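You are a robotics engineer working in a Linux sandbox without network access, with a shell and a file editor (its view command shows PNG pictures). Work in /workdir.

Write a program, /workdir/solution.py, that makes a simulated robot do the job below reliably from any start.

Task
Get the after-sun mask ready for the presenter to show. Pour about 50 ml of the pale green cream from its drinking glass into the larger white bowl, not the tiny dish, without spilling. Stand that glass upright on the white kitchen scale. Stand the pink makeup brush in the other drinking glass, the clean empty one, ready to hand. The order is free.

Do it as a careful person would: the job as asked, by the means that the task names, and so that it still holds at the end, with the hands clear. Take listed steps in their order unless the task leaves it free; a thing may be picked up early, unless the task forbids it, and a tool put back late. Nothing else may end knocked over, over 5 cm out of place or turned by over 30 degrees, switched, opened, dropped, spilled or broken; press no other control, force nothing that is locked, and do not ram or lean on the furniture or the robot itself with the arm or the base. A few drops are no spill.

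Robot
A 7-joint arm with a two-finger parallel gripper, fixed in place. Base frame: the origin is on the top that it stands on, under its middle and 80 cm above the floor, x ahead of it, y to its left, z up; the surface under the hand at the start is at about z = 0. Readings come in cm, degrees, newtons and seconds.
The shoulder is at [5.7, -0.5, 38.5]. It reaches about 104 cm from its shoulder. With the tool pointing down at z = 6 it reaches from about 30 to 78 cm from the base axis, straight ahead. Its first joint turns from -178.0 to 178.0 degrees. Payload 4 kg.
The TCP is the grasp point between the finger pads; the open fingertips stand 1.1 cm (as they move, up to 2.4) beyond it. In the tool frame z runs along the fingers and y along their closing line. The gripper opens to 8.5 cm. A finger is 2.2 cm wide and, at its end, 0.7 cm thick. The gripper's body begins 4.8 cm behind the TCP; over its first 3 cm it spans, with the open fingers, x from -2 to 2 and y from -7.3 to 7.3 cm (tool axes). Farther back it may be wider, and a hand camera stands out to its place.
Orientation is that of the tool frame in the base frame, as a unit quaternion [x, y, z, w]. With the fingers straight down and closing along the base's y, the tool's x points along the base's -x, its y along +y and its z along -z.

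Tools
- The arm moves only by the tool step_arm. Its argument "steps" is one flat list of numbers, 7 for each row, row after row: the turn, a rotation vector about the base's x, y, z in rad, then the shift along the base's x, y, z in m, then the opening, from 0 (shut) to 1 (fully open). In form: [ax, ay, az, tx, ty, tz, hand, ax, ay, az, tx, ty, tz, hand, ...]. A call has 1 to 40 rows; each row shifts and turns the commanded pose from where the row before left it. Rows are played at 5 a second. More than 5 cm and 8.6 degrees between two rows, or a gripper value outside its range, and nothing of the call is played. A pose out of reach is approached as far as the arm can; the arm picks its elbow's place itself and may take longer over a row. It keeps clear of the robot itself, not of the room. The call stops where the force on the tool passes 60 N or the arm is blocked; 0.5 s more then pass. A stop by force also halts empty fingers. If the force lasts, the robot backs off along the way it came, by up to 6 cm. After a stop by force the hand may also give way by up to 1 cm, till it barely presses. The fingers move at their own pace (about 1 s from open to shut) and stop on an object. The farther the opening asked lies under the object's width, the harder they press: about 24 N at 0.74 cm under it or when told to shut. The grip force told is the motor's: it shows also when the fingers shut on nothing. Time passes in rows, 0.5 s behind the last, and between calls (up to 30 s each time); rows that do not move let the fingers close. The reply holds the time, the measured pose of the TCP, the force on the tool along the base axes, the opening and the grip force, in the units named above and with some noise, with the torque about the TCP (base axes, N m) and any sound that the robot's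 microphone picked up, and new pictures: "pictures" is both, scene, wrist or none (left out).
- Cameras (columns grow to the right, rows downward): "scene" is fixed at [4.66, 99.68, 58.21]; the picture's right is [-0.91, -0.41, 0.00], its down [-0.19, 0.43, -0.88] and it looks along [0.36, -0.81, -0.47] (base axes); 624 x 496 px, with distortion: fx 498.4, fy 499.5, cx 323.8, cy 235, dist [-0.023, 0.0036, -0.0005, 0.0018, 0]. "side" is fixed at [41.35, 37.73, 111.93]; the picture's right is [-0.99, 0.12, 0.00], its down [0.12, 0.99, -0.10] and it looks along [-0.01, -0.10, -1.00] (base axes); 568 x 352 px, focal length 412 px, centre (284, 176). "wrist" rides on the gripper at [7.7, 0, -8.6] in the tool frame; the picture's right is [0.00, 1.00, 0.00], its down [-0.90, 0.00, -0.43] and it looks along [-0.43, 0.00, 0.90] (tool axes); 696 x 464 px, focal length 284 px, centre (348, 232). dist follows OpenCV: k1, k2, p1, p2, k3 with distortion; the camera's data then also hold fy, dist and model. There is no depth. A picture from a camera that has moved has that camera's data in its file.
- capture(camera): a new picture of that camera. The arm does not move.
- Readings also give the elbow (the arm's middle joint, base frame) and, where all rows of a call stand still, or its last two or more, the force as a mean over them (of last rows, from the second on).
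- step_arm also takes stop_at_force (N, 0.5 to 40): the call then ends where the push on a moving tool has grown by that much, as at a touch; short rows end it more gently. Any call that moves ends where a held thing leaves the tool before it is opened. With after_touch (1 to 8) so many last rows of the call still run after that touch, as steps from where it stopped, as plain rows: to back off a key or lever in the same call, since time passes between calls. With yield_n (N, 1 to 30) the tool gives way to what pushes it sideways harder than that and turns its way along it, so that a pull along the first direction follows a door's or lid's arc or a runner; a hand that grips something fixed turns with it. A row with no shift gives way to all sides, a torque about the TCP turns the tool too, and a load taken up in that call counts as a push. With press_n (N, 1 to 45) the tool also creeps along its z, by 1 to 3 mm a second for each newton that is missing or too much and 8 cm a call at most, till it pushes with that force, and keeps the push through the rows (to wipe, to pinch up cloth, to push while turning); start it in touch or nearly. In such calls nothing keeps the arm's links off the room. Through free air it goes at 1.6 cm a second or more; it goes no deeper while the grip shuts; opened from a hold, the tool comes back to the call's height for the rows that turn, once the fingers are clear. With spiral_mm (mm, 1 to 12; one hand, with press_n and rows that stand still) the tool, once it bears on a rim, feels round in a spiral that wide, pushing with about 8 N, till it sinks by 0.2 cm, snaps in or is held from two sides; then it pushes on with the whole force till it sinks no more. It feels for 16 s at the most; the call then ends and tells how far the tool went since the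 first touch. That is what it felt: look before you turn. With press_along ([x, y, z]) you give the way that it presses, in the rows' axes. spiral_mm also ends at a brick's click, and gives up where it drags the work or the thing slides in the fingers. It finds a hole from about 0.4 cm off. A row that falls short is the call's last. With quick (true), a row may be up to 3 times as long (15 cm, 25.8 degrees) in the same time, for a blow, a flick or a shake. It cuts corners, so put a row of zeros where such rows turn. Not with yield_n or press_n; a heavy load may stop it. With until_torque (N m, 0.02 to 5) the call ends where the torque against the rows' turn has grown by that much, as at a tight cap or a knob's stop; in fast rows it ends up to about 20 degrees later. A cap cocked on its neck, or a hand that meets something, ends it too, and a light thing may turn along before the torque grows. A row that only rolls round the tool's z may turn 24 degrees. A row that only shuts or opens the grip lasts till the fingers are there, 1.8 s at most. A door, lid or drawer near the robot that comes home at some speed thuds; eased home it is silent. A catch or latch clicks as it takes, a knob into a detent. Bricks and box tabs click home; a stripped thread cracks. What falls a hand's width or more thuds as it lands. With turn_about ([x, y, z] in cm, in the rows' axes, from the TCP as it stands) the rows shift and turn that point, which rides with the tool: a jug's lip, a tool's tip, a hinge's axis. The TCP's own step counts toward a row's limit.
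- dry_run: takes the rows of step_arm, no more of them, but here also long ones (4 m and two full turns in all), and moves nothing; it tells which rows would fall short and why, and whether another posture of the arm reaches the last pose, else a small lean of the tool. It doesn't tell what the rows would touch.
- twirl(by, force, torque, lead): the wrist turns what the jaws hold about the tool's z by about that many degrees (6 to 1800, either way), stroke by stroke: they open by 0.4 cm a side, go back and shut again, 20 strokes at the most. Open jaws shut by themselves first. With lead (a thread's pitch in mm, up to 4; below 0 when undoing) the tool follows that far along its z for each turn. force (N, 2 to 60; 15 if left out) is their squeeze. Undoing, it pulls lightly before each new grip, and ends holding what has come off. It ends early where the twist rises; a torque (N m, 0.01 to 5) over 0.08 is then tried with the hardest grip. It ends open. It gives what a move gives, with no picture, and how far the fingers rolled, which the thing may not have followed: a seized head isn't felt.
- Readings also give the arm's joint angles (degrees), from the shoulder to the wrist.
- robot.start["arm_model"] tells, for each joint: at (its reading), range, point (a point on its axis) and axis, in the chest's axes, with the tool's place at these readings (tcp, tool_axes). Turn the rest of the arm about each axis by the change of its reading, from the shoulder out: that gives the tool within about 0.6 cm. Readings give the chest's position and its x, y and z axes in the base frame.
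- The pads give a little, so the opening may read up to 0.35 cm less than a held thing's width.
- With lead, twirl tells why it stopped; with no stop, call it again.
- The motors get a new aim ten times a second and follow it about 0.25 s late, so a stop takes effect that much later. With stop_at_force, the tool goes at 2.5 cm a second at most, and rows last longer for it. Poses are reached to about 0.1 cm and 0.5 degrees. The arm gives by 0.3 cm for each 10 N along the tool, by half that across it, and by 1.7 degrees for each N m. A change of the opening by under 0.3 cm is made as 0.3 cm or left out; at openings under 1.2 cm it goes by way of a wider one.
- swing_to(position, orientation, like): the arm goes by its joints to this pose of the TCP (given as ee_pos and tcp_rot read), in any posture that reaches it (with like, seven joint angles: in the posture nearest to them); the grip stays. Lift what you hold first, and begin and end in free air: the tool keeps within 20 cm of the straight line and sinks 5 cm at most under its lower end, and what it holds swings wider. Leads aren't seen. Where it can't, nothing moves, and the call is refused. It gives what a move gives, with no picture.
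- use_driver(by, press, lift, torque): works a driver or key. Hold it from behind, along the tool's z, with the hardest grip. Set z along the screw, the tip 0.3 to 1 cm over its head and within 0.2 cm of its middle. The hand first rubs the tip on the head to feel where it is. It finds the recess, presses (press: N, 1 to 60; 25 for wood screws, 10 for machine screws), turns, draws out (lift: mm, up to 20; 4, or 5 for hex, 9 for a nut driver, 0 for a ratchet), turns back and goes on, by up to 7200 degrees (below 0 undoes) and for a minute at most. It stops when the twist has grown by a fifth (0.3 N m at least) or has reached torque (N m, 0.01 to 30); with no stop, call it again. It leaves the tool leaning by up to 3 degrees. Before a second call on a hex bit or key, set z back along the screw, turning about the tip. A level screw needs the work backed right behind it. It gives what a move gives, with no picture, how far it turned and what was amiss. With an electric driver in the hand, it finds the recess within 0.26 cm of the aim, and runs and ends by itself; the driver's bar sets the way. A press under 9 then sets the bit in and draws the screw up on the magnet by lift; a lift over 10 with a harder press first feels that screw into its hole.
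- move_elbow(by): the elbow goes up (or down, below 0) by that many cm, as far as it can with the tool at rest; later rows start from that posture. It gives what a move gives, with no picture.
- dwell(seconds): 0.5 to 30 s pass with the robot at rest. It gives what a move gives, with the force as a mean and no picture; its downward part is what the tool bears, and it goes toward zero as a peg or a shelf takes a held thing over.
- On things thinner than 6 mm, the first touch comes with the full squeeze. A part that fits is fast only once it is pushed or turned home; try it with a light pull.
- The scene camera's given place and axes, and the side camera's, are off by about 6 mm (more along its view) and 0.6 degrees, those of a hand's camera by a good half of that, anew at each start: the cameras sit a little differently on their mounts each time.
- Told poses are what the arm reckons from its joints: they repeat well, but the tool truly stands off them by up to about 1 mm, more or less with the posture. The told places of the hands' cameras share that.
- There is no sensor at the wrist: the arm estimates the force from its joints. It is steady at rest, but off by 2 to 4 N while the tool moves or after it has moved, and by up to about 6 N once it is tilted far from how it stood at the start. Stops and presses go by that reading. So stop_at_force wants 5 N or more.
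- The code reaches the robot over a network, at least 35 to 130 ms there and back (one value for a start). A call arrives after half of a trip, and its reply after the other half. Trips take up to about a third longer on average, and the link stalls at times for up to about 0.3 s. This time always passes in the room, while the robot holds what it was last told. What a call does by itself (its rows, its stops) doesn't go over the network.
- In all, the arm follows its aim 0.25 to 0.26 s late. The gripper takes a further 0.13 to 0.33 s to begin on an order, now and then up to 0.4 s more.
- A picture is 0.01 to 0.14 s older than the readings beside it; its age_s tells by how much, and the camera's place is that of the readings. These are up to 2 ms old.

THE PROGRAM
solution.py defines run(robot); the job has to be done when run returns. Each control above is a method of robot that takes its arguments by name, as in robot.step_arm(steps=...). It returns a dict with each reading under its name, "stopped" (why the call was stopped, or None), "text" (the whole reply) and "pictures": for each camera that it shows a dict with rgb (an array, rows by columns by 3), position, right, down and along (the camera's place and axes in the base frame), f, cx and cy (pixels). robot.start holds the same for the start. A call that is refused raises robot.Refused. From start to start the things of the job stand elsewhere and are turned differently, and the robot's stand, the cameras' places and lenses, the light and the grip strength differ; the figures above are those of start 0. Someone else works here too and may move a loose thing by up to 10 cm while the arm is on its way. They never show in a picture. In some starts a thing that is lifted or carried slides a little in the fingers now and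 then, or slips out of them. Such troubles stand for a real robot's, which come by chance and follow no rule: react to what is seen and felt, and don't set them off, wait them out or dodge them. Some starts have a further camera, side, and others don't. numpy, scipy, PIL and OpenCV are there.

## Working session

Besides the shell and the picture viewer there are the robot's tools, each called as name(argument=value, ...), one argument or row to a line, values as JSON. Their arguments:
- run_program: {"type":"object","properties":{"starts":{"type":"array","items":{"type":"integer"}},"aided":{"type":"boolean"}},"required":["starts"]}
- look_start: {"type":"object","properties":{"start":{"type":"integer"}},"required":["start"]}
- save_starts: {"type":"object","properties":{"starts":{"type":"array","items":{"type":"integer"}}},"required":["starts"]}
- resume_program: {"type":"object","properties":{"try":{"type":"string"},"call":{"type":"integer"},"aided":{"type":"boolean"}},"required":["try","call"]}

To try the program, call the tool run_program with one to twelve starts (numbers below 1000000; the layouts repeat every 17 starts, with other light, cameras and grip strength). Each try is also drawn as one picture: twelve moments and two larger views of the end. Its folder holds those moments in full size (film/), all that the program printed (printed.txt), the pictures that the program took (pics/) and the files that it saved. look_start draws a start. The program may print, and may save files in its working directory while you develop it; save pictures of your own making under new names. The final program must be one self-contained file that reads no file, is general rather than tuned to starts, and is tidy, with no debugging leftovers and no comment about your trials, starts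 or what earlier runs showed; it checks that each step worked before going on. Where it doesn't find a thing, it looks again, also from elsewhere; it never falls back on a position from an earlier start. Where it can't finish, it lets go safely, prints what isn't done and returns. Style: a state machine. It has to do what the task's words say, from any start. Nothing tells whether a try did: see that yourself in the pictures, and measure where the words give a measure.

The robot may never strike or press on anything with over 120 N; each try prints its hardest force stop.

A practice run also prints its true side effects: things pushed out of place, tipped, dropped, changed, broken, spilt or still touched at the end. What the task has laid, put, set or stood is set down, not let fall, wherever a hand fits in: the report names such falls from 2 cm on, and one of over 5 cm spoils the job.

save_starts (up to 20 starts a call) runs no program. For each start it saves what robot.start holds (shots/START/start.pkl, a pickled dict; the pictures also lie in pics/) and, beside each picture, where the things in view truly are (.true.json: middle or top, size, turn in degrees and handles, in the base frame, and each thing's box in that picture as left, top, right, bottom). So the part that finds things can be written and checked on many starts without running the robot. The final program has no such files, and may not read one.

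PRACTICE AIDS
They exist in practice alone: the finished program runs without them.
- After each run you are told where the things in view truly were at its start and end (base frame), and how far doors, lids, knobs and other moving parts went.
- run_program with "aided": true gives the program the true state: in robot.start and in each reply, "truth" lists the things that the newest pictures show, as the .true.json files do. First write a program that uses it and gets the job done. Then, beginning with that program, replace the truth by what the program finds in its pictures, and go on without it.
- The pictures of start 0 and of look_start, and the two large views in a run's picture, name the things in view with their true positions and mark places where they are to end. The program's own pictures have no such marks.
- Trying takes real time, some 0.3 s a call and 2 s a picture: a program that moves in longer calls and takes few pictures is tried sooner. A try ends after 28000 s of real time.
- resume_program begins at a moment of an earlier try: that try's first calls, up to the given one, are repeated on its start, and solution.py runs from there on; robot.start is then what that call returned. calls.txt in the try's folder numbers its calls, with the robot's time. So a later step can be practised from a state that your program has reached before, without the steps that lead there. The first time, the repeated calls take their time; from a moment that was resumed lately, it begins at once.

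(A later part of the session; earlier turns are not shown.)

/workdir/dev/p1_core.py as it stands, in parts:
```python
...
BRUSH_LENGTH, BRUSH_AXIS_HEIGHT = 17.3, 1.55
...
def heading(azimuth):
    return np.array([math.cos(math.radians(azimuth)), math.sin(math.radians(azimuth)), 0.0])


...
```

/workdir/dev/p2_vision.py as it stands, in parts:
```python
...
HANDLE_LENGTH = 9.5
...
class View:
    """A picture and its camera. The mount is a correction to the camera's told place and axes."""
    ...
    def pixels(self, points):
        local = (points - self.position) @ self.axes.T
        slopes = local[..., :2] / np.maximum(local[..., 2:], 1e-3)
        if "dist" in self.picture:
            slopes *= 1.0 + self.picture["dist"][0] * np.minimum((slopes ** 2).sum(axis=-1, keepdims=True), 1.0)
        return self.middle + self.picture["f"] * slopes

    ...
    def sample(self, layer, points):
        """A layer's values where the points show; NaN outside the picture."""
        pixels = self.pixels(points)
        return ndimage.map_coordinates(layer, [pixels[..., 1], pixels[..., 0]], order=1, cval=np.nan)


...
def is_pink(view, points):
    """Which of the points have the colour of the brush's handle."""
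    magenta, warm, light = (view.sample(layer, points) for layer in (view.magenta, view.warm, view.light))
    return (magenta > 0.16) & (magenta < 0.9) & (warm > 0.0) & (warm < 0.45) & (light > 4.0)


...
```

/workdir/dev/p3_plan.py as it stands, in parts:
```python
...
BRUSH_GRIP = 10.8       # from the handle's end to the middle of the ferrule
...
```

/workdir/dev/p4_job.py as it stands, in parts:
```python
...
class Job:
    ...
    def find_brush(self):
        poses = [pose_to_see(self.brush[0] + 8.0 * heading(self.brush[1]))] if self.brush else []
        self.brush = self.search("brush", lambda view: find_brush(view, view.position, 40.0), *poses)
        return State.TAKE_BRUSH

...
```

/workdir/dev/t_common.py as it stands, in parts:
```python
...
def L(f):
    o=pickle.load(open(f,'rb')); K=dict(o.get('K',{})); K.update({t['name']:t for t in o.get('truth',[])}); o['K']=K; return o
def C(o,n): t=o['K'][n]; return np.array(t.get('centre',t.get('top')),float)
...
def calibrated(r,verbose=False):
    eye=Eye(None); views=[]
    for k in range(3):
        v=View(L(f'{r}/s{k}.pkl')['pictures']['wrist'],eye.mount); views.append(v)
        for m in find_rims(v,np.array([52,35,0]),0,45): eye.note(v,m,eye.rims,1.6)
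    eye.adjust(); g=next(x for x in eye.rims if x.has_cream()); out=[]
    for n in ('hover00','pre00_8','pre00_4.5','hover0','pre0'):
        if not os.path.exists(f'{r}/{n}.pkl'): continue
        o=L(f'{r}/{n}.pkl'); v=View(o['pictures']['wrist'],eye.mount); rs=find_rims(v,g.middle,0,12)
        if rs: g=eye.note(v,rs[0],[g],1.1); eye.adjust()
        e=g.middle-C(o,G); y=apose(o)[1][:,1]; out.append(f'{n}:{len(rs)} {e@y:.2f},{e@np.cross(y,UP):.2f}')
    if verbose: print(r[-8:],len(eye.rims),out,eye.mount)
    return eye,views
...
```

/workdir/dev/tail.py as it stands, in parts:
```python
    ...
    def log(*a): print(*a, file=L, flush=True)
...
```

run_program(
  starts=[0,1,2,3,5,6],
  aided=true,
)

```text
start 0: the program ran to its end; ended at 508 s after 218 calls; force stops 0; side effects: none; picture: runs/013_start0/film.png
truly, at the start (base frame, cm): glass of mask cream middle [40.0, 35.4, 4.6], turned 102.0 degrees; mixing bowl middle [20.4, 25.4, 3.4], turned -145.0 degrees; kitchen scale pan top [56.8, 52.1, 1.8], turned -135.0 degrees; makeup brush middle [49.4, 41.4, 1.6], turned -45.0 degrees; tumbler middle [76.6, 39.5, 4.6], turned 104.0 degrees; red badminton racket middle [61.1, -3.5, 1.0], turned -131.0 degrees; pink rugby ball middle [71.5, 16.7, 5.2], turned -132.0 degrees; blue badminton racket middle [45.6, -12.5, 1.5], turned 65.0 degrees; yellow flying disc middle [65.3, -30.4, 8.1], turned -121.0 degrees; face mask sachet middle [33.4, -18.9, 0.2]; body mask box lid middle [40.9, -37.4, 20.5], turned to -0.0 degrees (shut 0.0, open 170.0)
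truly, at the end (base frame, cm): glass of mask cream middle [56.9, 52.7, 6.4], turned 61.0 degrees; mixing bowl middle [20.4, 25.4, 3.4], turned -145.0 degrees; kitchen scale pan top [56.8, 52.1, 1.8], turned -135.0 degrees; makeup brush middle [55.4, 31.4, 1.6], turned -48.0 degrees; tumbler middle [76.6, 39.5, 4.6], turned 104.0 degrees; kitchen scale tare button middle [45.5, 55.6, 1.9], slid to -0.0 (shut 0.0, open 0.2)
truly, parts that move: body mask box lid turns from 0 (shut) to 170 (open) degrees: -0 at the start, -0 to -0 on the way, -0 at the end; kitchen scale tare button slides from 0 (shut) to 2 (open) mm: -0 at the start, -0 to -0 on the way, -0 at the end; after sun lotion pump bottle pump slides from 0 (shut) to 13 (open) mm: -0 at the start, -0 to -0 on the way, -0 at the end; touchpad slides from 0 (shut) to 1 (open) mm: -0 at the start, -0 to -0 on the way, -0 at the end; ctrl key slides from 0 (shut) to 1 (open) mm: -0 at the start, -0 to -0 on the way, -0 at the end; fn key slides from 0 (shut) to 1 (open) mm: -0 at the start, -0 to -0 on the way, -0 at the end; alt key slides from 0 (shut) to 1 (open) mm: -0 at the start, -0 to -0 on the way, -0 at the end; space key slides from 0 (shut) to 1 (open) mm: -0 at the start, -0 to -0 on the way, -0 at the end
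STAND_GLASS: the scale isn't where it was
POUR: the bowl isn't where it was
TAKE_BRUSH: the brush isn't where it was
TAKE_BRUSH: the brush isn't where it was
TAKE_BRUSH: stopped in row 22: the held thing left the tool; the commanded pose is now the measured one
TAKE_BRUSH: stopped in row 9: the held thing left the tool; the commanded pose is now the measured one
TAKE_BRUSH: the brush isn't where it was
TAKE_BRUSH: the brush isn't where it was
TAKE_BRUSH: the brush isn't where it was
TAKE_BRUSH: the brush isn't where it was
TAKE_BRUSH: the fingers missed the brush's ferrule
TAKE_BRUSH: the brush isn't where it was
The scale read [342, 291] g, so 51 ml are poured.
Not done: standing the brush in the clean glass.

start 1: the program ran to its end; ended at 278 s after 118 calls; force stops 0; side effects: none; picture: runs/013_start1/film.png
truly, at the start (base frame, cm): glass of mask cream middle [32.6, 11.8, 4.6], turned -31.0 degrees; mixing bowl middle [20.4, 24.5, 3.4], turned -46.0 degrees; kitchen scale pan top [53.2, 48.6, 1.8], turned -135.0 degrees; makeup brush middle [40.9, 38.0, 1.6], turned 141.0 degrees; tumbler middle [51.5, 27.4, 4.6], turned 61.0 degrees; kitchen scale tare button middle [42.0, 52.0, 1.9], slid to -0.0 (shut 0.0, open 0.2); kitchen scale middle [52.0, 49.9, 0.9], turned -135.0 degrees
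truly, at the end (base frame, cm): glass of mask cream middle [53.3, 48.5, 6.4], turned -60.0 degrees; mixing bowl middle [20.4, 24.5, 3.4], turned -46.0 degrees; kitchen scale pan top [53.2, 48.6, 1.8], turned -135.0 degrees; makeup brush middle [52.4, 28.9, 8.7], turned 57.0 degrees; tumbler middle [51.5, 27.4, 4.6], turned 61.0 degrees; after sun lotion pump bottle pump middle [70.7, 52.3, 19.8], slid to -0.0 (shut 0.0, open 1.3); kitchen scale tare button middle [42.0, 52.0, 1.9], slid to -0.0 (shut 0.0, open 0.2); kitchen scale middle [52.0, 49.9, 0.9], turned -135.0 degrees; after sun lotion pump bottle middle [70.0, 51.6, 8.9], turned -135.0 degrees; pink rugby ball middle [68.0, 13.1, 5.2], turned -132.0 degrees
truly, parts that move: kitchen scale tare button slides from 0 (shut) to 2 (open) mm: -0 at the start, -0 to -0 on the way, -0 at the end; after sun lotion pump bottle pump slides from 0 (shut) to 13 (open) mm: -0 at the start, -0 to -0 on the way, -0 at the end; touchpad slides from 0 (shut) to 1 (open) mm: -0 at the start, -0 to -0 on the way, -0 at the end; space key slides from 0 (shut) to 1 (open) mm: -0 at the start, -0 to -0 on the way, -0 at the end; alt key slides from 0 (shut) to 1 (open) mm: -0 at the start, -0 to -0 on the way, -0 at the end; fn key slides from 0 (shut) to 1 (open) mm: -0 at the start, -0 to -0 on the way, -0 at the end; ctrl key slides from 0 (shut) to 1 (open) mm: -0 at the start, -0 to -0 on the way, -0 at the end; right arrow key slides from 0 (shut) to 1 (open) mm: -0 at the start, -0 to -0 on the way, -0 at the end
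STAND_GLASS: the scale isn't where it was
POUR: the bowl isn't where it was
STAND_BRUSH: the clean glass doesn't show under the brush
The scale read [347, 301] g, so 46 ml are poured.

start 2: the program ran to its end; ended at 353 s after 158 calls; force stops 0; side effects: none; picture: runs/013_start2/film.png
truly, at the start (base frame, cm): glass of mask cream middle [43.6, 20.9, 4.6], turned -61.0 degrees; mixing bowl middle [34.9, 38.8, 3.4], turned 131.0 degrees; kitchen scale pan top [60.3, 55.7, 1.8], turned -135.0 degrees; makeup brush middle [52.0, 45.5, 1.6], turned -52.0 degrees; tumbler middle [64.0, 34.4, 4.6], turned 88.0 degrees
truly, at the end (base frame, cm): glass of mask cream middle [60.3, 56.0, 6.4], turned -94.0 degrees; mixing bowl middle [34.9, 38.8, 3.4], turned 131.0 degrees; kitchen scale pan top [60.3, 55.7, 1.8], turned -135.0 degrees; makeup brush middle [65.4, 35.1, 8.7], turned 51.0 degrees; tumbler middle [64.1, 33.9, 4.6], turned 96.0 degrees; kitchen scale tare button middle [49.1, 59.1, 1.9], slid to -0.0 (shut 0.0, open 0.2); kitchen scale middle [59.0, 56.9, 0.9], turned -135.0 degrees; after sun lotion pump bottle pump middle [77.8, 59.4, 19.8], slid to -0.0 (shut 0.0, open 1.3); after sun lotion pump bottle middle [77.1, 58.7, 8.9], turned -135.0 degrees; pink rugby ball middle [75.1, 20.2, 5.2], turned -132.0 degrees
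truly, parts that move: kitchen scale tare button slides from 0 (shut) to 2 (open) mm: -0 at the start, -0 to -0 on the way, -0 at the end; after sun lotion pump bottle pump slides from 0 (shut) to 13 (open) mm: -0 at the start, -0 to -0 on the way, -0 at the end; touchpad slides from 0 (shut) to 1 (open) mm: -0 at the start, -0 to -0 on the way, -0 at the end; ctrl key slides from 0 (shut) to 1 (open) mm: -0 at the start, -0 to -0 on the way, -0 at the end; fn key slides from 0 (shut) to 1 (open) mm: -0 at the start, -0 to -0 on the way, -0 at the end; alt key slides from 0 (shut) to 1 (open) mm: -0 at the start, -0 to -0 on the way, -0 at the end; space key slides from 0 (shut) to 1 (open) mm: -0 at the start, -0 to -0 on the way, -0 at the end
STAND_GLASS: the scale isn't where it was
POUR: the bowl isn't where it was
STAND_BRUSH: the clean glass doesn't show under the brush
STAND_BRUSH: the clean glass doesn't show under the brush
The scale read [354, 354, 307] g, so 47 ml are poured.

start 3: the program ran to its end; ended at 300 s after 121 calls; force stops 0; side effects: none; picture: runs/013_start3/film.png
truly, at the start (base frame, cm): glass of mask cream middle [34.6, 13.2, 4.6], turned -4.0 degrees; mixing bowl middle [40.9, 43.0, 3.4], turned -116.0 degrees; kitchen scale pan top [63.8, 59.2, 1.8], turned -135.0 degrees; makeup brush middle [63.8, 32.8, 1.6], turned 142.0 degrees; tumbler middle [77.0, 46.6, 4.6], turned 148.0 degrees
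truly, at the end (base frame, cm): glass of mask cream middle [63.9, 59.2, 6.4], turned -24.0 degrees; mixing bowl middle [40.9, 43.0, 3.4], turned -116.0 degrees; kitchen scale pan top [63.8, 59.2, 1.8], turned -135.0 degrees; makeup brush middle [78.5, 48.1, 9.1], turned 47.0 degrees; tumbler middle [77.0, 46.6, 4.6], turned 148.0 degrees; kitchen scale tare button middle [52.6, 62.7, 1.9], slid to -0.0 (shut 0.0, open 0.2); kitchen scale middle [62.6, 60.5, 0.9], turned -135.0 degrees; after sun lotion pump bottle pump middle [81.3, 62.9, 19.8], slid to -0.0 (shut 0.0, open 1.3); after sun lotion pump bottle middle [80.6, 62.2, 8.9], turned -135.0 degrees; pink rugby ball middle [78.6, 23.7, 5.2], turned -132.0 degrees
truly, parts that move: kitchen scale tare button slides from 0 (shut) to 2 (open) mm: -0 at the start, -0 to -0 on the way, -0 at the end; after sun lotion pump bottle pump slides from 0 (shut) to 13 (open) mm: -0 at the start, -0 to -0 on the way, -0 at the end; body mask box lid turns from 0 (shut) to 170 (open) degrees: -0 at the start, -0 to -0 on the way, -0 at the end; touchpad slides from 0 (shut) to 1 (open) mm: -0 at the start, -0 to -0 on the way, -0 at the end; menu key slides from 0 (shut) to 1 (open) mm: -0 at the start, -0 to -0 on the way, -0 at the end; ctrl key slides from 0 (shut) to 1 (open) mm: -0 at the start, -0 to -0 on the way, -0 at the end; space key slides from 0 (shut) to 1 (open) mm: -0 at the start, -0 to -0 on the way, -0 at the end; fn key slides from 0 (shut) to 1 (open) mm: -0 at the start, -0 to -0 on the way, -0 at the end
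STAND_GLASS: the scale isn't where it was
POUR: the bowl isn't where it was
STAND_BRUSH: the clean glass doesn't show under the brush
The scale read [349, 299] g, so 50 ml are poured.

start 5: the program ran to its end; ended at 358 s after 149 calls; force stops 0; side effects: none; picture: runs/013_start5/film.png
truly, at the start (base frame, cm): glass of mask cream middle [39.5, 23.1, 4.6], turned -32.0 degrees; mixing bowl middle [29.1, 35.4, 3.4], turned 25.0 degrees; kitchen scale pan top [56.8, 59.2, 1.8], turned -135.0 degrees; makeup brush middle [48.9, 42.9, 1.6], turned 116.0 degrees; tumbler middle [66.6, 36.6, 4.6], turned -129.0 degrees; blue badminton racket middle [45.6, -5.4, 1.5], turned 65.0 degrees; red badminton racket middle [61.1, 3.6, 1.0], turned -131.0 degrees; body mask box lid middle [40.9, -30.4, 20.5], turned to -0.0 degrees (shut 0.0, open 170.0); pink rugby ball middle [71.5, 23.7, 5.2], turned -132.0 degrees; face mask sachet middle [33.4, -11.9, 0.2]
truly, at the end (base frame, cm): glass of mask cream middle [56.7, 59.0, 6.4], turned -28.0 degrees; mixing bowl middle [29.1, 35.4, 3.4], turned 25.0 degrees; kitchen scale pan top [56.8, 59.2, 1.8], turned -135.0 degrees; makeup brush middle [67.9, 37.7, 8.7], turned 48.0 degrees; tumbler middle [66.6, 36.6, 4.6], turned -129.0 degrees; kitchen scale tare button middle [45.5, 62.7, 1.9], slid to -0.0 (shut 0.0, open 0.2); kitchen scale middle [55.5, 60.5, 0.9], turned -135.0 degrees; after sun lotion pump bottle pump middle [74.2, 62.9, 19.8], slid to -0.0 (shut 0.0, open 1.3); after sun lotion pump bottle middle [73.5, 62.2, 8.9], turned -135.0 degrees; pink rugby ball middle [71.5, 23.7, 5.2], turned -132.0 degrees
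truly, parts that move: body mask box lid turns from 0 (shut) to 170 (open) degrees: -0 at the start, -0 to -0 on the way, -0 at the end; kitchen scale tare button slides from 0 (shut) to 2 (open) mm: -0 at the start, -0 to -0 on the way, -0 at the end; after sun lotion pump bottle pump slides from 0 (shut) to 13 (open) mm: -0 at the start, -0 to -0 on the way, -0 at the end; touchpad slides from 0 (shut) to 1 (open) mm: -0 at the start, -0 to -0 on the way, -0 at the end; ctrl key slides from 0 (shut) to 1 (open) mm: -0 at the start, -0 to -0 on the way, -0 at the end; shift key slides from 0 (shut) to 1 (open) mm: -0 at the start, -0 to -0 on the way, -0 at the end; caps key slides from 0 (shut) to 1 (open) mm: -0 at the start, -0 to -0 on the way, -0 at the end; space key slides from 0 (shut) to 1 (open) mm: -0 at the start, -0 to -0 on the way, -0 at the end
STAND_GLASS: the scale isn't where it was
POUR: the bowl isn't where it was
STAND_BRUSH: the clean glass doesn't show under the brush
The scale read [344, 344, 294] g, so 50 ml are poured.

start 6: the program ran to its end; ended at 472 s after 212 calls; force stops 0; side effects: none; picture: runs/013_start6/film.png
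truly, at the start (base frame, cm): glass of mask cream middle [30.2, 10.4, 4.6], turned -34.0 degrees; mixing bowl middle [27.8, 27.5, 3.4], turned -42.0 degrees; kitchen scale pan top [53.2, 48.6, 1.8], turned -135.0 degrees; makeup brush middle [38.0, 35.6, 1.6], turned 140.0 degrees; tumbler middle [65.7, 31.6, 4.6], turned 12.0 degrees; pink rugby ball middle [68.0, 13.1, 5.2], turned -132.0 degrees; red badminton racket middle [57.6, -7.0, 1.0], turned -131.0 degrees; blue badminton racket middle [42.1, -16.0, 1.5], turned 65.0 degrees
truly, at the end (base frame, cm): glass of mask cream middle [53.1, 48.9, 6.4], turned -53.0 degrees; mixing bowl middle [27.8, 27.5, 3.4], turned -42.0 degrees; kitchen scale pan top [53.2, 48.6, 1.8], turned -135.0 degrees; makeup brush middle [67.1, 30.7, 8.7], turned -31.0 degrees; tumbler middle [65.7, 31.6, 4.6], turned 12.0 degrees; after sun lotion pump bottle pump middle [70.7, 52.3, 19.8], slid to -0.0 (shut 0.0, open 1.3); kitchen scale tare button middle [42.0, 52.1, 1.9], slid to -0.0 (shut 0.0, open 0.2); kitchen scale middle [52.0, 49.9, 0.9], turned -135.0 degrees; after sun lotion pump bottle middle [70.0, 51.6, 8.9], turned -135.0 degrees; pink rugby ball middle [68.0, 13.1, 5.2], turned -132.0 degrees
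truly, parts that move: after sun lotion pump bottle pump slides from 0 (shut) to 13 (open) mm: -0 at the start, -0 to -0 on the way, -0 at the end; kitchen scale tare button slides from 0 (shut) to 2 (open) mm: -0 at the start, -0 to -0 on the way, -0 at the end; body mask box lid turns from 0 (shut) to 170 (open) degrees: -0 at the start, -0 to -0 on the way, -0 at the end; touchpad slides from 0 (shut) to 1 (open) mm: -0 at the start, -0 to -0 on the way, -0 at the end; ctrl key slides from 0 (shut) to 1 (open) mm: -0 at the start, -0 to -0 on the way, -0 at the end; fn key slides from 0 (shut) to 1 (open) mm: -0 at the start, -0 to -0 on the way, -0 at the end; alt key slides from 0 (shut) to 1 (open) mm: -0 at the start, -0 to -0 on the way, -0 at the end; shift key slides from 0 (shut) to 1 (open) mm: -0 at the start, -0 to -0 on the way, -0 at the end
STAND_GLASS: the scale isn't where it was
POUR: the bowl isn't where it was
STAND_BRUSH: the clean glass doesn't show under the brush
STAND_BRUSH: the clean glass doesn't show under the brush
The scale read [354, 354, 354, 354, 304] g, so 50 ml are poured.
```

```bash
cd /workdir; sed -n '/^FIND_BRUSH/,$p' runs/013_start0/log.txt | cut -c1-190
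```

```text
FIND_BRUSH t 222.8 call 83 w 8.53
  85 swing_to 229.1 [43.89, 37.18, 28.95] F [-2.6, 0.5, -1.2] q [45, 20, 1, 117, -3, 9, 3]  2.9s
  c086 wrist
TAKE_BRUSH t 229.1 call 86 w 8.53
  88 swing_to 236.0 [51.18, 39.46, 29.0] F [-1.1, 1.0, -2.2] q [36, 46, 0, 59, -11, 77, -79]  3.5s
  c090 wrist
  TROUBLE take_brush the brush isn't where it was
FIND_BRUSH t 242.2 call 93 w 3.48
  94 swing_to 246.9 [44.07, 36.84, 28.98] F [-2.6, 0.6, -1.0] q [44, 20, 0, 117, 0, 9, 0]  3.4s
  c095 wrist
TAKE_BRUSH t 246.9 call 95 w 3.48
  97 swing_to 253.0 [51.23, 39.43, 28.99] F [-1.4, 0.8, -2.4] q [36, 46, 1, 60, -11, 76, -78]  3.3s
  c099 wrist
  c101 wrist
  TROUBLE take_brush the brush isn't where it was
FIND_BRUSH t 265.6 call 104 w 3.48
  106 swing_to 271.7 [43.95, 36.91, 29.0] F [-3.5, 0.8, -2.3] q [42, 20, -2, 117, 3, 9, -3]  3.6s
  c107 wrist
TAKE_BRUSH t 271.7 call 107 w 3.48
  109 swing_to 277.6 [52.92, 34.08, 29.0] F [-1.6, 1.0, -1.8] q [31, 43, 0, 64, -11, 74, -76]  3.0s
  c111 wrist
  c113 wrist
  c115 wrist
  c118 wrist
  119 step_arm 296.7 [52.64, 34.43, 28.86] F [-1.5, 0.2, -3.0] q [32, 43, 2, 65, -11, 74, -76] stopped in row 22: the held thing left the tool; the commanded pose is now the measured on 3.7s
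  TROUBLE take_brush stopped in row 22: the held thing left the tool; the commanded pose is now the measured one
FIND_BRUSH t 302.3 call 122 w 3.48
  123 swing_to 306.9 [45.99, 32.98, 29.02] F [-3.1, 0.5, -1.6] q [37, 20, -3, 117, 3, 13, -3]  4.3s
  c124 wrist
TAKE_BRUSH t 306.9 call 124 w 3.48
  126 swing_to 313.6 [55.38, 31.48, 29.01] F [-1.1, 0.1, -1.5] q [38, 42, 0, 68, 10, 70, -88]  4.4s
  c128 wrist
  c130 wrist
  c132 wrist
  c135 wrist
  136 step_arm 330.3 [55.19, 31.77, 13.13] F [-1.0, -0.4, -0.3] q [39, 53, 2, 76, 12, 50, -93] stopped in row 9: the held thing left the tool; the commanded pose is now the measured one 2.6s
  TROUBLE take_brush stopped in row 9: the held thing left the tool; the commanded pose is now the measured one
FIND_BRUSH t 335.6 call 139 w 3.48
  141 swing_to 342.2 [48.42, 30.1, 28.98] F [-2.0, 0.6, -0.8] q [34, 20, -2, 117, 3, 12, -3]  4.2s
  c142 wrist
TAKE_BRUSH t 342.2 call 142 w 3.48
  144 swing_to 349.1 [56.66, 29.9, 29.02] F [-1.6, 1.3, 0.2] q [42, 42, 2, 69, 20, 69, -94]  5.0s
  c146 wrist
  c148 wrist
  TROUBLE take_brush the brush isn't where it was
FIND_BRUSH t 361.4 call 151 w 3.48
  153 swing_to 368.6 [49.75, 28.31, 29.04] F [-3.1, 0.8, -1.1] q [31, 20, -2, 117, 3, 12, -3]  4.5s
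  c154 wrist
TAKE_BRUSH t 368.6 call 154 w 3.48
  156 swing_to 375.5 [56.61, 29.96, 29.05] F [-0.7, 1.2, -0.5] q [42, 42, 3, 69, 20, 69, -94]  4.3s
  c158 wrist
  c160 wrist
  TROUBLE take_brush the brush isn't where it was
FIND_BRUSH t 387.9 call 163 w 3.48
  165 swing_to 395.0 [49.79, 28.24, 28.96] F [-2.3, 1.2, -1.4] q [32, 20, -1, 117, 2, 12, -2]  4.4s
  c166 wrist
TAKE_BRUSH t 395.0 call 166 w 3.48
  168 swing_to 402.0 [56.58, 30.03, 28.99] F [-2.0, 1.5, -1.3] q [42, 42, 2, 69, 20, 69, -94]  4.0s
  c170 wrist
  c172 wrist
  TROUBLE take_brush the brush isn't where it was
FIND_BRUSH t 414.3 call 175 w 3.48
  177 swing_to 421.4 [49.73, 28.37, 29.0] F [-2.5, -0.1, -1.1] q [32, 20, -2, 117, 4, 12, -3]  4.2s
  c178 wrist
TAKE_BRUSH t 421.4 call 178 w 3.48
  180 swing_to 428.3 [56.67, 30.04, 28.99] F [-1.3, 0.7, 0.4] q [42, 42, 2, 69, 20, 69, -94]  3.7s
  c182 wrist
  c184 wrist
  TROUBLE take_brush the brush isn't where it was
FIND_BRUSH t 440.7 call 187 w 3.48
  189 swing_to 447.8 [49.73, 28.3, 28.96] F [-0.9, 1.4, -2.2] q [32, 20, -1, 117, 1, 12, -1]  4.2s
  c190 wrist
TAKE_BRUSH t 447.8 call 190 w 3.48
  192 swing_to 454.7 [56.64, 29.95, 29.0] F [-1.6, 2.2, -0.8] q [42, 42, 2, 69, 20, 69, -94]  4.2s
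  c194 wrist
  c196 wrist
  c198 wrist
  c201 wrist
  TROUBLE take_brush the fingers missed the brush's ferrule
FIND_BRUSH t 474.0 call 204 w 3.52
  206 swing_to 481.7 [49.64, 28.47, 28.99] F [-2.8, 1.2, -0.8] q [33, 20, 0, 117, 0, 12, 0]  3.9s
  c207 wrist
TAKE_BRUSH t 481.7 call 207 w 3.52
  209 swing_to 488.7 [56.63, 29.92, 28.97] F [-2.4, 1.0, -1.4] q [42, 42, 2, 70, 20, 69, -95]  4.1s
  c211 wrist
  c213 wrist
  TROUBLE take_brush the brush isn't where it was
GIVE_UP t 501.1 call 216 w 3.52
  218 swing_to 508.2 [40.29, 28.8, 37.0] F [-1.0, 0.6, -0.7] q [38, 6, -1, 114, 0, 35, 0]  4.2s
END 508.2 [342, 291] clutter 50
```

```bash
cd /workdir; grep -v "^  c[0-9]\|spot_rim\|swing_to\|  scale\|dry every" runs/013_start6/log.txt | cut -c1-170
```

```text
SURVEY t 0.0 call 0 w 8.52
  FAKE [27.71 27.8   6.8 ] [-6.65 -6.05  0.  ]
  FAKE [65.65 31.55  9.07] [4.46 0.45 0.  ]
  FAKE [52.57 49.67  1.8 ] [-3.65 -1.97  0.  ]
TAKE_GLASS t 29.4 call 7 w 8.52
  check_grip rim [ 2.33  0.05 -0.35] tilt 4.2 w 7.63 true 4 err [ 0.    0.08 -0.1 ]
STAND_GLASS t 61.6 call 20 w 7.63
  check_grip rim [ 2.33  0.05 -0.35] tilt 0.3 w 7.63 true 0 err [ 0.16  0.14 -0.08]
  TROUBLE stand_glass the scale isn't where it was
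STAND_GLASS t 74.2 call 25 w 7.63
  check_grip rim [ 2.33  0.05 -0.35] tilt 0.4 w 7.63 true 0 err [ 0.11  0.09 -0.04]
  check_grip rim [ 1.78  0.06 -0.01] tilt 0.3 w 7.68 true 2 err [ 0.14  0.21 -0.16]
  31 step_arm 84.0 [53.79, 48.4, 9.26] F [0.0, -0.8, -0.6] q [7, 79, -30, 97, 57, -41, 12] stopped in row 12: the force on the tool changed by as much as was asked; the c
WEIGH t 87.5 call 33 w 8.52
  spot_weight 354
TAKE_GLASS t 96.2 call 37 w 8.52
  check_grip rim [ 2.95  0.   -1.37] tilt 0.4 w 7.56 true 1 err [-0.07 -0.12  0.11]
POUR t 124.2 call 51 w 7.56
  check_grip rim [ 2.43  0.07 -0.73] tilt 45.3 w 7.6 true 46 err [ 0.05  0.22 -0.15]
  TROUBLE pour the bowl isn't where it was
POUR t 141.2 call 56 w 7.6
STAND_GLASS t 141.2 call 56 w 7.6
  check_grip rim [ 2.43  0.07 -0.73] tilt 0.5 w 7.6 true 1 err [ 0.07  0.07 -0.17]
  check_grip rim [ 2.43  0.07 -0.73] tilt 0.1 w 7.6 true 2 err [ 0.15  0.09 -0.17]
  62 step_arm 154.5 [53.09, 48.27, 8.35] F [0.3, -0.5, -1.2] q [24, 73, -5, 98, 53, -58, -4] stopped in row 15: the force on the tool changed by as much as was asked; the
WEIGH t 158.0 call 64 w 8.52
  spot_weight 354
FIND_BOWL t 167.3 call 68 w 8.52
TAKE_GLASS t 177.2 call 71 w 8.52
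  check_grip rim [ 0.78  0.16 -0.33] tilt 4.6 w 7.75 true 5 err [ 0.21 -0.2  -0.08]
POUR t 205.0 call 84 w 7.75
STAND_GLASS t 205.0 call 84 w 7.75
  check_grip rim [ 0.78  0.16 -0.33] tilt 0.3 w 7.75 true 1 err [ 0.22 -0.19 -0.06]
  check_grip rim [ 0.78  0.16 -0.33] tilt 0.3 w 7.75 true 1 err [ 0.25 -0.23 -0.12]
  90 step_arm 215.7 [53.44, 48.85, 10.11] F [0.5, 0.2, -1.0] q [24, 72, -5, 99, 53, -60, -5] stopped in row 14: the force on the tool changed by as much as was asked; the
WEIGH t 219.2 call 92 w 8.52
  spot_weight 354
TAKE_GLASS t 228.9 call 96 w 8.52
  check_grip rim [ 0.81  0.16 -0.33] tilt 4.0 w 7.75 true 7 err [ 0.18  0.01 -0.33]
POUR t 257.1 call 110 w 7.75
STAND_GLASS t 257.1 call 110 w 7.75
  check_grip rim [ 0.81  0.16 -0.33] tilt 0.3 w 7.75 true 3 err [ 0.12 -0.03 -0.25]
  check_grip rim [ 0.81  0.16 -0.33] tilt 0.3 w 7.75 true 3 err [ 0.16  0.   -0.36]
  116 step_arm 267.6 [53.41, 48.81, 9.98] F [-0.5, -0.2, -0.7] q [24, 72, -4, 98, 53, -60, -6] stopped in row 15: the force on the tool changed by as much as was asked; t
WEIGH t 271.5 call 118 w 8.52
  spot_weight 354
TAKE_GLASS t 280.6 call 122 w 8.52
  check_grip rim [ 2.95  0.   -1.37] tilt 0.2 w 7.56 true 0 err [-0.02 -0.19  0.03]
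POUR t 307.3 call 136 w 7.56
  check_grip rim [ 2.95  0.   -1.37] tilt 45.0 w 7.56 true 45 err [ 0.2  -0.06  0.1 ]
  check_grip rim [ 2.95  0.   -1.37] tilt 61.9 w 7.56 true 62 err [ 0.08 -0.12  0.06]
  check_grip rim [ 2.95  0.   -1.37] tilt 82.9 w 7.56 true 83 err [ 0.16 -0.11  0.07]
  drain plan 110,1 tilt 82.6 pool 2.30
  check_grip rim [ 2.95  0.   -1.37] tilt 84.9 w 7.56 true 85 err [ 0.18 -0.17  0.1 ]
  check_grip rim [ 2.95  0.   -1.37] tilt 104.2 w 7.56 true 104 err [ 0.17 -0.21  0.07]
  drain plan 110,1 tilt 104.1 pool 4.40
STAND_GLASS t 357.8 call 151 w 7.56
  check_grip rim [ 2.52  0.2  -0.64] tilt 3.6 w 7.6 true 5 err [ 0.17 -0.11 -0.16]
  check_grip rim [ 2.52  0.2  -0.64] tilt 0.2 w 7.6 true 2 err [ 0.21 -0.12 -0.19]
  157 step_arm 370.8 [53.03, 48.5, 8.3] F [1.0, 0.3, -0.6] q [23, 74, -6, 98, 53, -60, -3] stopped in row 15: the force on the tool changed by as much as was asked; the c
WEIGH t 374.6 call 159 w 8.52
  spot_weight 304
FIND_BRUSH t 383.7 call 163 w 8.52
TAKE_BRUSH t 389.8 call 166 w 8.52
STAND_BRUSH t 415.7 call 178 w 1.84
  TROUBLE check_brush the clean glass doesn't show under the brush
  TROUBLE stand_brush the clean glass doesn't show under the brush
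FIND_TUMBLER t 427.6 call 183 w 1.76
STAND_BRUSH t 430.8 call 187 w 1.76
  check_brush tip [-10.18   0.19   4.11]
  TROUBLE check_brush the clean glass doesn't show under the brush
  TROUBLE stand_brush the clean glass doesn't show under the brush
FIND_TUMBLER t 442.9 call 194 w 1.63
STAND_BRUSH t 446.9 call 198 w 1.63
  check_brush tip [-10.18   0.21   4.09]
  check_brush tip [-10.18   0.19   4.07]
INSPECT t 463.9 call 207 w 3.52
END 471.5 [354, 354, 354, 354, 304] clutter 57
```

```bash
cd /workdir; cat > /tmp/b1.py <<'E'
exec(open('/workdir/dev/t_common.py').read())
tiles=[]
for n in sys.argv[2:]:
    o=L(f'/workdir/runs/{sys.argv[1]}/{n}.pkl'); v=View(o['pictures']['wrist'],o['mount'])
    t=o['K']['makeup brush']; c=C(o,'makeup brush')
    b=find_brush(v,c,12)
    im=np.asarray(o['pictures']['wrist']['rgb']).copy()
    if b:
        e=b[0]+heading(b[1])*BRUSH_LENGTH/2-c
        print(n,'z',o['arm']['ee_pos'][2],'err along %.2f across %.2f az %.1f'%(e@heading(b[1]),e@heading(b[1]+90),(b[1]-t['yaw']+90)%180-90))
        for k in (0,HANDLE_LENGTH,BRUSH_GRIP): cv2.circle(im,tuple(v.pixels(b[0]+k*heading(b[1])).astype(int)),3,(0,0,255),-1)
    else: print(n,'z',o['arm']['ee_pos'][2],None)
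    cv2.putText(im,n,(5,20),0,.8,(255,0,0),2)
    tiles.append(cv2.resize(im,(522,348),interpolation=cv2.INTER_AREA))
while len(tiles)%3: tiles.append(tiles[0]*0)
cv2.imwrite('/tmp/m.png',np.vstack([np.hstack(tiles[i:i+3]) for i in range(0,len(tiles),3)])[...,::-1])
E
python3 /tmp/b1.py 013_start0 c086 c090 c095 c099 c101 c107 c146 c148 c201
```

```text
c086 z 28.95 err along 0.26 across -0.06 az -1.0
c090 z 24.85 None
c095 z 28.98 err along 0.34 across -0.04 az -0.3
c099 z 24.93 err along 0.04 across 0.00 az -1.1
c101 z 10.97 err along -1.91 across 0.88 az 1.2
c107 z 29.0 err along 0.34 across -0.02 az -0.3
c146 z 24.96 err along 0.13 across -0.08 az -1.5
c148 z 10.94 err along 0.01 across -0.09 az 1.2
c201 z 2.96 None
```

View /tmp/m.png

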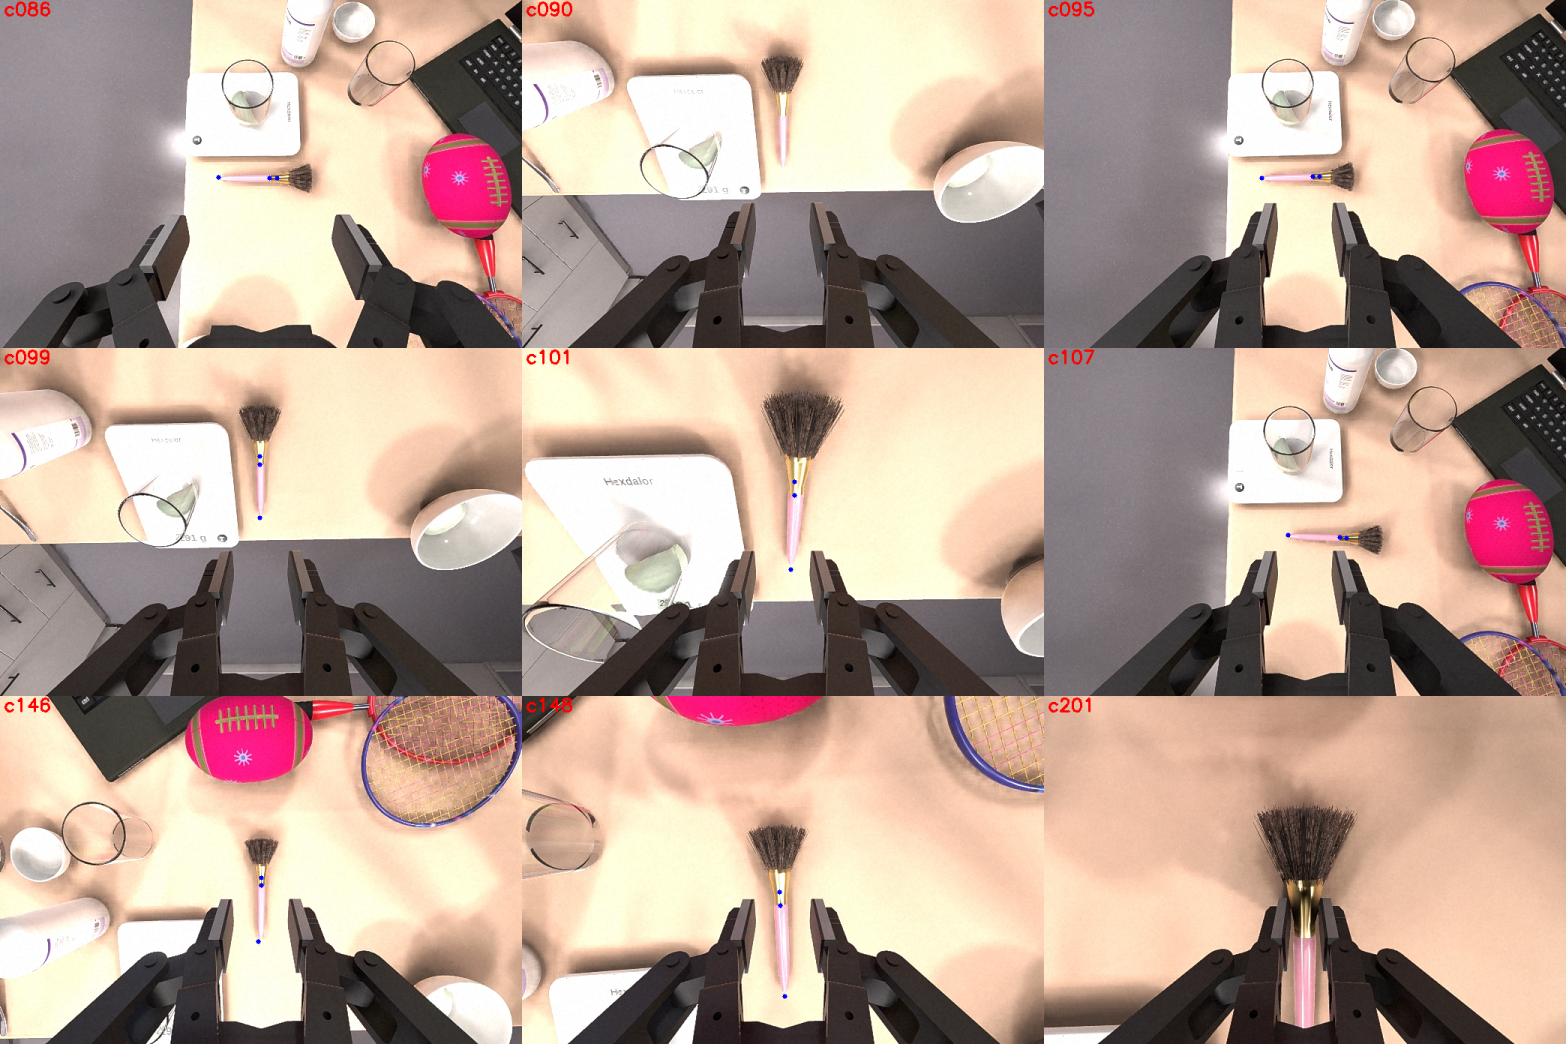

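```bash
cd /workdir; cat > /tmp/b2.py <<'E'
exec(open('/workdir/dev/t_common.py').read())
tiles=[]
for n in sys.argv[2:]:
    o=L(f'/workdir/runs/{sys.argv[1]}/{n}.pkl'); v=View(o['pictures']['wrist'],o['mount'])
    t=o['K']['makeup brush']; c=C(o,'makeup brush'); az=t['yaw']
    a,b=np.meshgrid(np.arange(-10,10,.04),np.arange(-2.4,2.4,.04),indexing='ij')
    pts=c+a[...,None]*heading(az)+b[...,None]*heading(az+90)
    rgb=np.asarray(o['pictures']['wrist']['rgb'],np.float32)
    im=np.nan_to_num(np.dstack([v.sample(rgb[...,k],pts) for k in range(3)])).astype(np.uint8)
    m=np.nan_to_num(v.sample(v.magenta,pts)); 
    tiles+= [im,np.dstack([np.clip(128+m*400,0,255).astype(np.uint8)]*3),np.dstack([is_pink(v,pts).astype(np.uint8)*255]*3)]
    row=[125,175,225]
    for r in row[1:2]:
        print(n,'mag',m[r,36:84:3]); print('   warm',v.sample(v.warm,pts[r,36:84:3]))
cv2.imwrite('/tmp/m.png',np.hstack(tiles)[...,::-1])
E
python3 /tmp/b2.py 013_start0 c090 c148 c160 c201
```

```text
c090 mag [0.03 0.08 0.14 0.2  0.2  0.13 0.05 0.03 0.03 0.05 0.13 0.25 0.31 0.28 0.18 0.09]
   warm [0.33 0.34 0.32 0.25 0.15 0.06 0.01 0.   0.   0.01 0.04 0.1  0.18 0.25 0.3  0.33]
c148 mag [0.06 0.14 0.25 0.26 0.1  0.02 0.03 0.11 0.12 0.29 0.4  0.39 0.23 0.09 0.07 0.06]
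   warm [0.37 0.31 0.2  0.11 0.03 0.   0.   0.01 0.03 0.11 0.2  0.27 0.33 0.37 0.36 0.35]
c160 mag [0.06 0.19 0.32 0.3  0.12 0.03 0.06 0.13 0.11 0.32 0.43 0.4  0.22 0.09 0.06 0.07]
   warm [0.38 0.35 0.23 0.13 0.04 0.   0.01 0.02 0.03 0.13 0.21 0.27 0.33 0.37 0.37 0.36]
c201 mag [0.07 0.28 0.47 0.4  0.39 0.46 0.35 0.15 0.47 0.5  0.42 0.18 0.03 0.04 0.05 0.06]
   warm [0.44 0.33 0.33 0.24 0.2  0.25 0.19 0.05 0.26 0.29 0.3  0.32 0.39 0.36 0.35 0.34]
```

View /tmp/m.png

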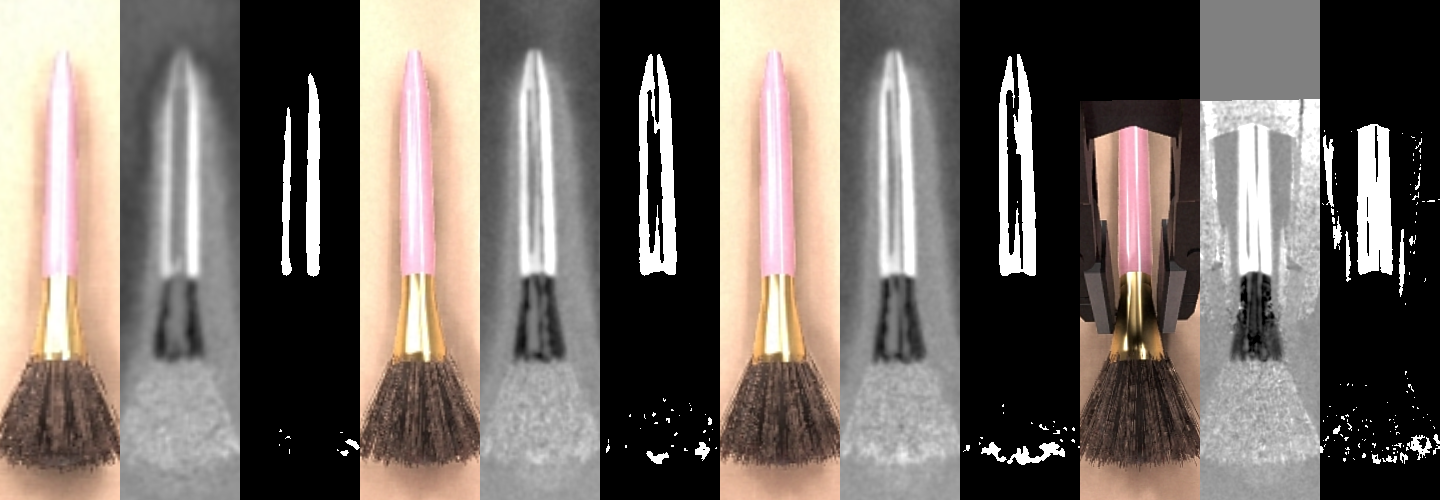

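save_starts(
  starts=[500,501,502,503,504,505,506,507,508,509,510,511,512,513,514,515,516,517,518,519],
)

```text
shots/500: start.pkl, pics/000_scene.true.json, pics/000_wrist.true.json, pics/000_side.true.json
shots/501: start.pkl, pics/000_scene.true.json, pics/000_wrist.true.json, pics/000_side.true.json
shots/502: start.pkl, pics/000_scene.true.json, pics/000_wrist.true.json, pics/000_side.true.json
shots/503: start.pkl, pics/000_scene.true.json, pics/000_wrist.true.json, pics/000_side.true.json
shots/504: start.pkl, pics/000_scene.true.json, pics/000_wrist.true.json, pics/000_side.true.json
shots/505: start.pkl, pics/000_scene.true.json, pics/000_wrist.true.json, pics/000_side.true.json
shots/506: start.pkl, pics/000_scene.true.json, pics/000_wrist.true.json, pics/000_side.true.json
shots/507: start.pkl, pics/000_scene.true.json, pics/000_wrist.true.json, pics/000_side.true.json
shots/508: start.pkl, pics/000_scene.true.json, pics/000_wrist.true.json, pics/000_side.true.json
shots/509: start.pkl, pics/000_scene.true.json, pics/000_wrist.true.json, pics/000_side.true.json
shots/510: start.pkl, pics/000_scene.true.json, pics/000_wrist.true.json, pics/000_side.true.json
shots/511: start.pkl, pics/000_scene.true.json, pics/000_wrist.true.json, pics/000_side.true.json
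shots/512: start.pkl, pics/000_scene.true.json, pics/000_wrist.true.json, pics/000_side.true.json
shots/513: start.pkl, pics/000_scene.true.json, pics/000_wrist.true.json, pics/000_side.true.json
shots/514: start.pkl, pics/000_scene.true.json, pics/000_wrist.true.json, pics/000_side.true.json
shots/515: start.pkl, pics/000_scene.true.json, pics/000_wrist.true.json, pics/000_side.true.json
shots/516: start.pkl, pics/000_scene.true.json, pics/000_wrist.true.json, pics/000_side.true.json
shots/517: start.pkl, pics/000_scene.true.json, pics/000_wrist.true.json, pics/000_side.true.json
shots/518: start.pkl, pics/000_scene.true.json, pics/000_wrist.true.json, pics/000_side.true.json
shots/519: start.pkl, pics/000_scene.true.json, pics/000_wrist.true.json, pics/000_side.true.json
```

```bash
cd /workdir; cat > /tmp/e1.py <<'E'
exec(open('/workdir/dev/t_common.py').read())
for r in sorted(glob.glob('/workdir/runs/01[123]_start*')):
    out=[]
    fs=sorted(glob.glob(r+'/c*.pkl'))
    for f in fs[::max(1,len(fs)//7)]:
        o=L(f)
        if 'wrist' not in o['pictures']: continue
        im=np.asarray(o['pictures']['wrist']['rgb'],float).reshape(-1,3)
        t=im[(im[:,0]>im[:,2]*1.1)&(im[:,0]<im[:,2]*1.7)&(im[:,1]>110)]
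        out.append((int(im.mean()),np.median(t,axis=0).astype(int).tolist() if len(t) else None))
    print(r.split('/')[-1],*[f'{m}:{c}' for m,c in out[:6]])
E
python3 /tmp/e1.py
```

```text
011_start9 145:[232, 193, 163] 128:[229, 192, 163] 137:[237, 198, 170] 129:[209, 174, 148] 141:[199, 167, 142] 118:[163, 166, 141]
012_start10 139:[213, 180, 153] 117:[158, 151, 135] 115:[234, 203, 173] 133:[185, 159, 137] 132:[190, 163, 140] 125:[182, 154, 132]
012_start11 130:[205, 169, 142] 119:[210, 174, 146] 141:[219, 182, 153] 119:[189, 171, 151] 143:[222, 184, 155] 127:[194, 177, 155]
012_start12 132:[227, 176, 142] 131:[192, 163, 134] 134:[209, 169, 142] 138:[197, 163, 133] 132:[186, 166, 147] 144:[211, 170, 139]
012_start13 128:[207, 171, 143] 135:[201, 169, 142] 131:[194, 166, 142] 114:[152, 146, 133] 130:[202, 167, 141] 159:[236, 196, 163]
012_start14 116:[186, 154, 130] 117:[184, 154, 130] 124:[187, 156, 134] 126:[190, 158, 134] 110:[183, 154, 132] 123:[179, 148, 124]
012_start15 138:[226, 182, 152] 128:[205, 166, 140] 135:[213, 173, 146] 127:[191, 155, 132] 116:[171, 157, 143] 125:[195, 164, 141]
012_start16 148:[226, 193, 166] 122:[149, 140, 127] 131:[220, 190, 164] 146:[201, 173, 149] 141:[195, 167, 144] 133:[192, 165, 143]
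012_start18 130:[204, 173, 149] 114:[200, 171, 147] 136:[191, 164, 142] 141:[225, 191, 165] 109:[137, 145, 122] 141:[197, 169, 146]
012_start19 143:[227, 188, 167] 128:[218, 182, 163] 134:[224, 186, 166] 154:[241, 201, 179] 143:[206, 172, 154] 135:[149, 150, 131]
012_start20 115:[173, 151, 132] 133:[193, 171, 150] 120:[164, 146, 129] 112:[128, 119, 110] 127:[202, 178, 156] 112:[169, 148, 129]
012_start21 139:[204, 176, 158] 149:[213, 185, 166] 139:[193, 168, 150] 124:[221, 193, 173] 141:[204, 177, 159] 135:[198, 172, 154]
012_start34 128:[202, 171, 149] 102:[210, 186, 162] 115:[196, 166, 145] 124:[186, 160, 141] 130:[187, 160, 141] 127:[193, 166, 145]
013_start0 150:[238, 193, 166] 157:[225, 186, 161] 160:[235, 194, 168] 173:[254, 233, 201] 145:[252, 210, 182] 152:[253, 218, 189]
013_start1 127:[200, 168, 153] 118:[193, 162, 148] 112:[179, 150, 138] 109:[172, 144, 131] 147:[208, 174, 159] 121:[207, 174, 160]
013_start2 126:[195, 165, 144] 149:[231, 196, 171] 126:[193, 163, 142] 132:[215, 183, 161] 131:[215, 183, 161] 148:[210, 178, 155]
013_start3 127:[207, 175, 150] 137:[219, 186, 161] 121:[200, 168, 145] 122:[211, 180, 155] 103:[196, 168, 144] 123:[216, 183, 158]
013_start5 134:[210, 173, 144] 153:[207, 184, 159] 150:[234, 194, 163] 116:[177, 159, 134] 140:[198, 175, 149] 104:[175, 173, 154]
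013_start6 124:[199, 166, 146] 119:[209, 175, 154] 128:[215, 181, 161] 122:[207, 173, 154] 125:[232, 201, 178] 142:[201, 169, 149]
```

```bash
cd /workdir; cat > /tmp/e2.py <<'E'
import glob,cv2,numpy as np
tiles=[]
for f in sorted(glob.glob('/workdir/shots/*/pics/000_wrist.png'),key=lambda f:int(f.split('/')[3])):
    im=cv2.imread(f); n=int(f.split('/')[3]); a=im[...,::-1].reshape(-1,3).astype(float)
    t=a[(a[:,0]>a[:,2]*1.1)&(a[:,0]<a[:,2]*1.8)&(a[:,1]>110)]; m=np.median(t,axis=0); l=np.log(m+8)
    print(n,im.shape[:2],int(a.mean()),m.astype(int),'mag %.2f warm %.2f'%(l[0]+l[2]-2*l[1],l[0]-l[2]))
    if n>=500: tiles.append(cv2.resize(im,(300,200),interpolation=cv2.INTER_AREA))
cv2.imwrite('/tmp/m.png',np.vstack([np.hstack(tiles[i:i+5]) for i in range(0,20,5)]))
E
python3 /tmp/e2.py
```

```text
0 (464, 696) 152 [226 189 157] mag -0.01 warm 0.35
1 (464, 696) 133 [206 173 158] mag 0.08 warm 0.25
2 (464, 696) 122 [207 175 152] mag 0.03 warm 0.30
3 (464, 696) 119 [215 182 156] mag 0.01 warm 0.31
4 (464, 696) 130 [205 172 140] mag -0.03 warm 0.36
5 (464, 696) 128 [195 166 135] mag -0.04 warm 0.35
6 (464, 696) 141 [209 179 154] mag 0.01 warm 0.29
7 (464, 696) 124 [194 164 137] mag -0.01 warm 0.33
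8 (464, 696) 146 [216 187 157] mag -0.03 warm 0.31
9 (464, 696) 147 [218 184 153] mag -0.01 warm 0.34
10 (464, 696) 136 [209 180 148] mag -0.04 warm 0.33
11 (464, 696) 134 [226 186 155] mag 0.01 warm 0.36
12 (464, 696) 143 [230 179 145] mag 0.04 warm 0.44
13 (464, 696) 132 [214 178 149] mag 0.01 warm 0.35
14 (464, 696) 113 [177 150 123] mag -0.03 warm 0.35
15 (464, 696) 142 [220 181 151] mag 0.01 warm 0.36
16 (464, 696) 136 [202 173 148] mag -0.00 warm 0.30
500 (464, 696) 131 [205 169 143] mag 0.03 warm 0.34
501 (464, 696) 130 [192 161 135] mag 0.00 warm 0.34
502 (464, 696) 160 [242 208 170] mag -0.05 warm 0.34
503 (464, 696) 125 [200 166 137] mag -0.00 warm 0.36
504 (464, 696) 163 [243 201 168] mag 0.01 warm 0.35
505 (464, 696) 117 [191 162 140] mag 0.02 warm 0.30
506 (464, 696) 111 [169 151 128] mag -0.05 warm 0.26
507 (464, 696) 139 [212 172 139] mag -0.00 warm 0.40
508 (464, 696) 131 [195 169 148] mag 0.01 warm 0.26
509 (464, 696) 149 [223 188 158] mag -0.00 warm 0.33
510 (464, 696) 102 [178 146 122] mag 0.02 warm 0.36
511 (464, 696) 130 [194 174 144] mag -0.08 warm 0.28
512 (464, 696) 137 [225 191 167] mag 0.03 warm 0.29
513 (464, 696) 134 [205 176 155] mag 0.03 warm 0.27
514 (464, 696) 151 [217 186 164] mag 0.03 warm 0.27
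515 (464, 696) 143 [206 186 155] mag -0.08 warm 0.27
516 (464, 696) 140 [215 184 150] mag -0.05 warm 0.34
517 (464, 696) 139 [200 170 151] mag 0.04 warm 0.27
518 (464, 696) 132 [208 168 140] mag 0.03 warm 0.38
519 (464, 696) 118 [216 178 151] mag 0.03 warm 0.34
```

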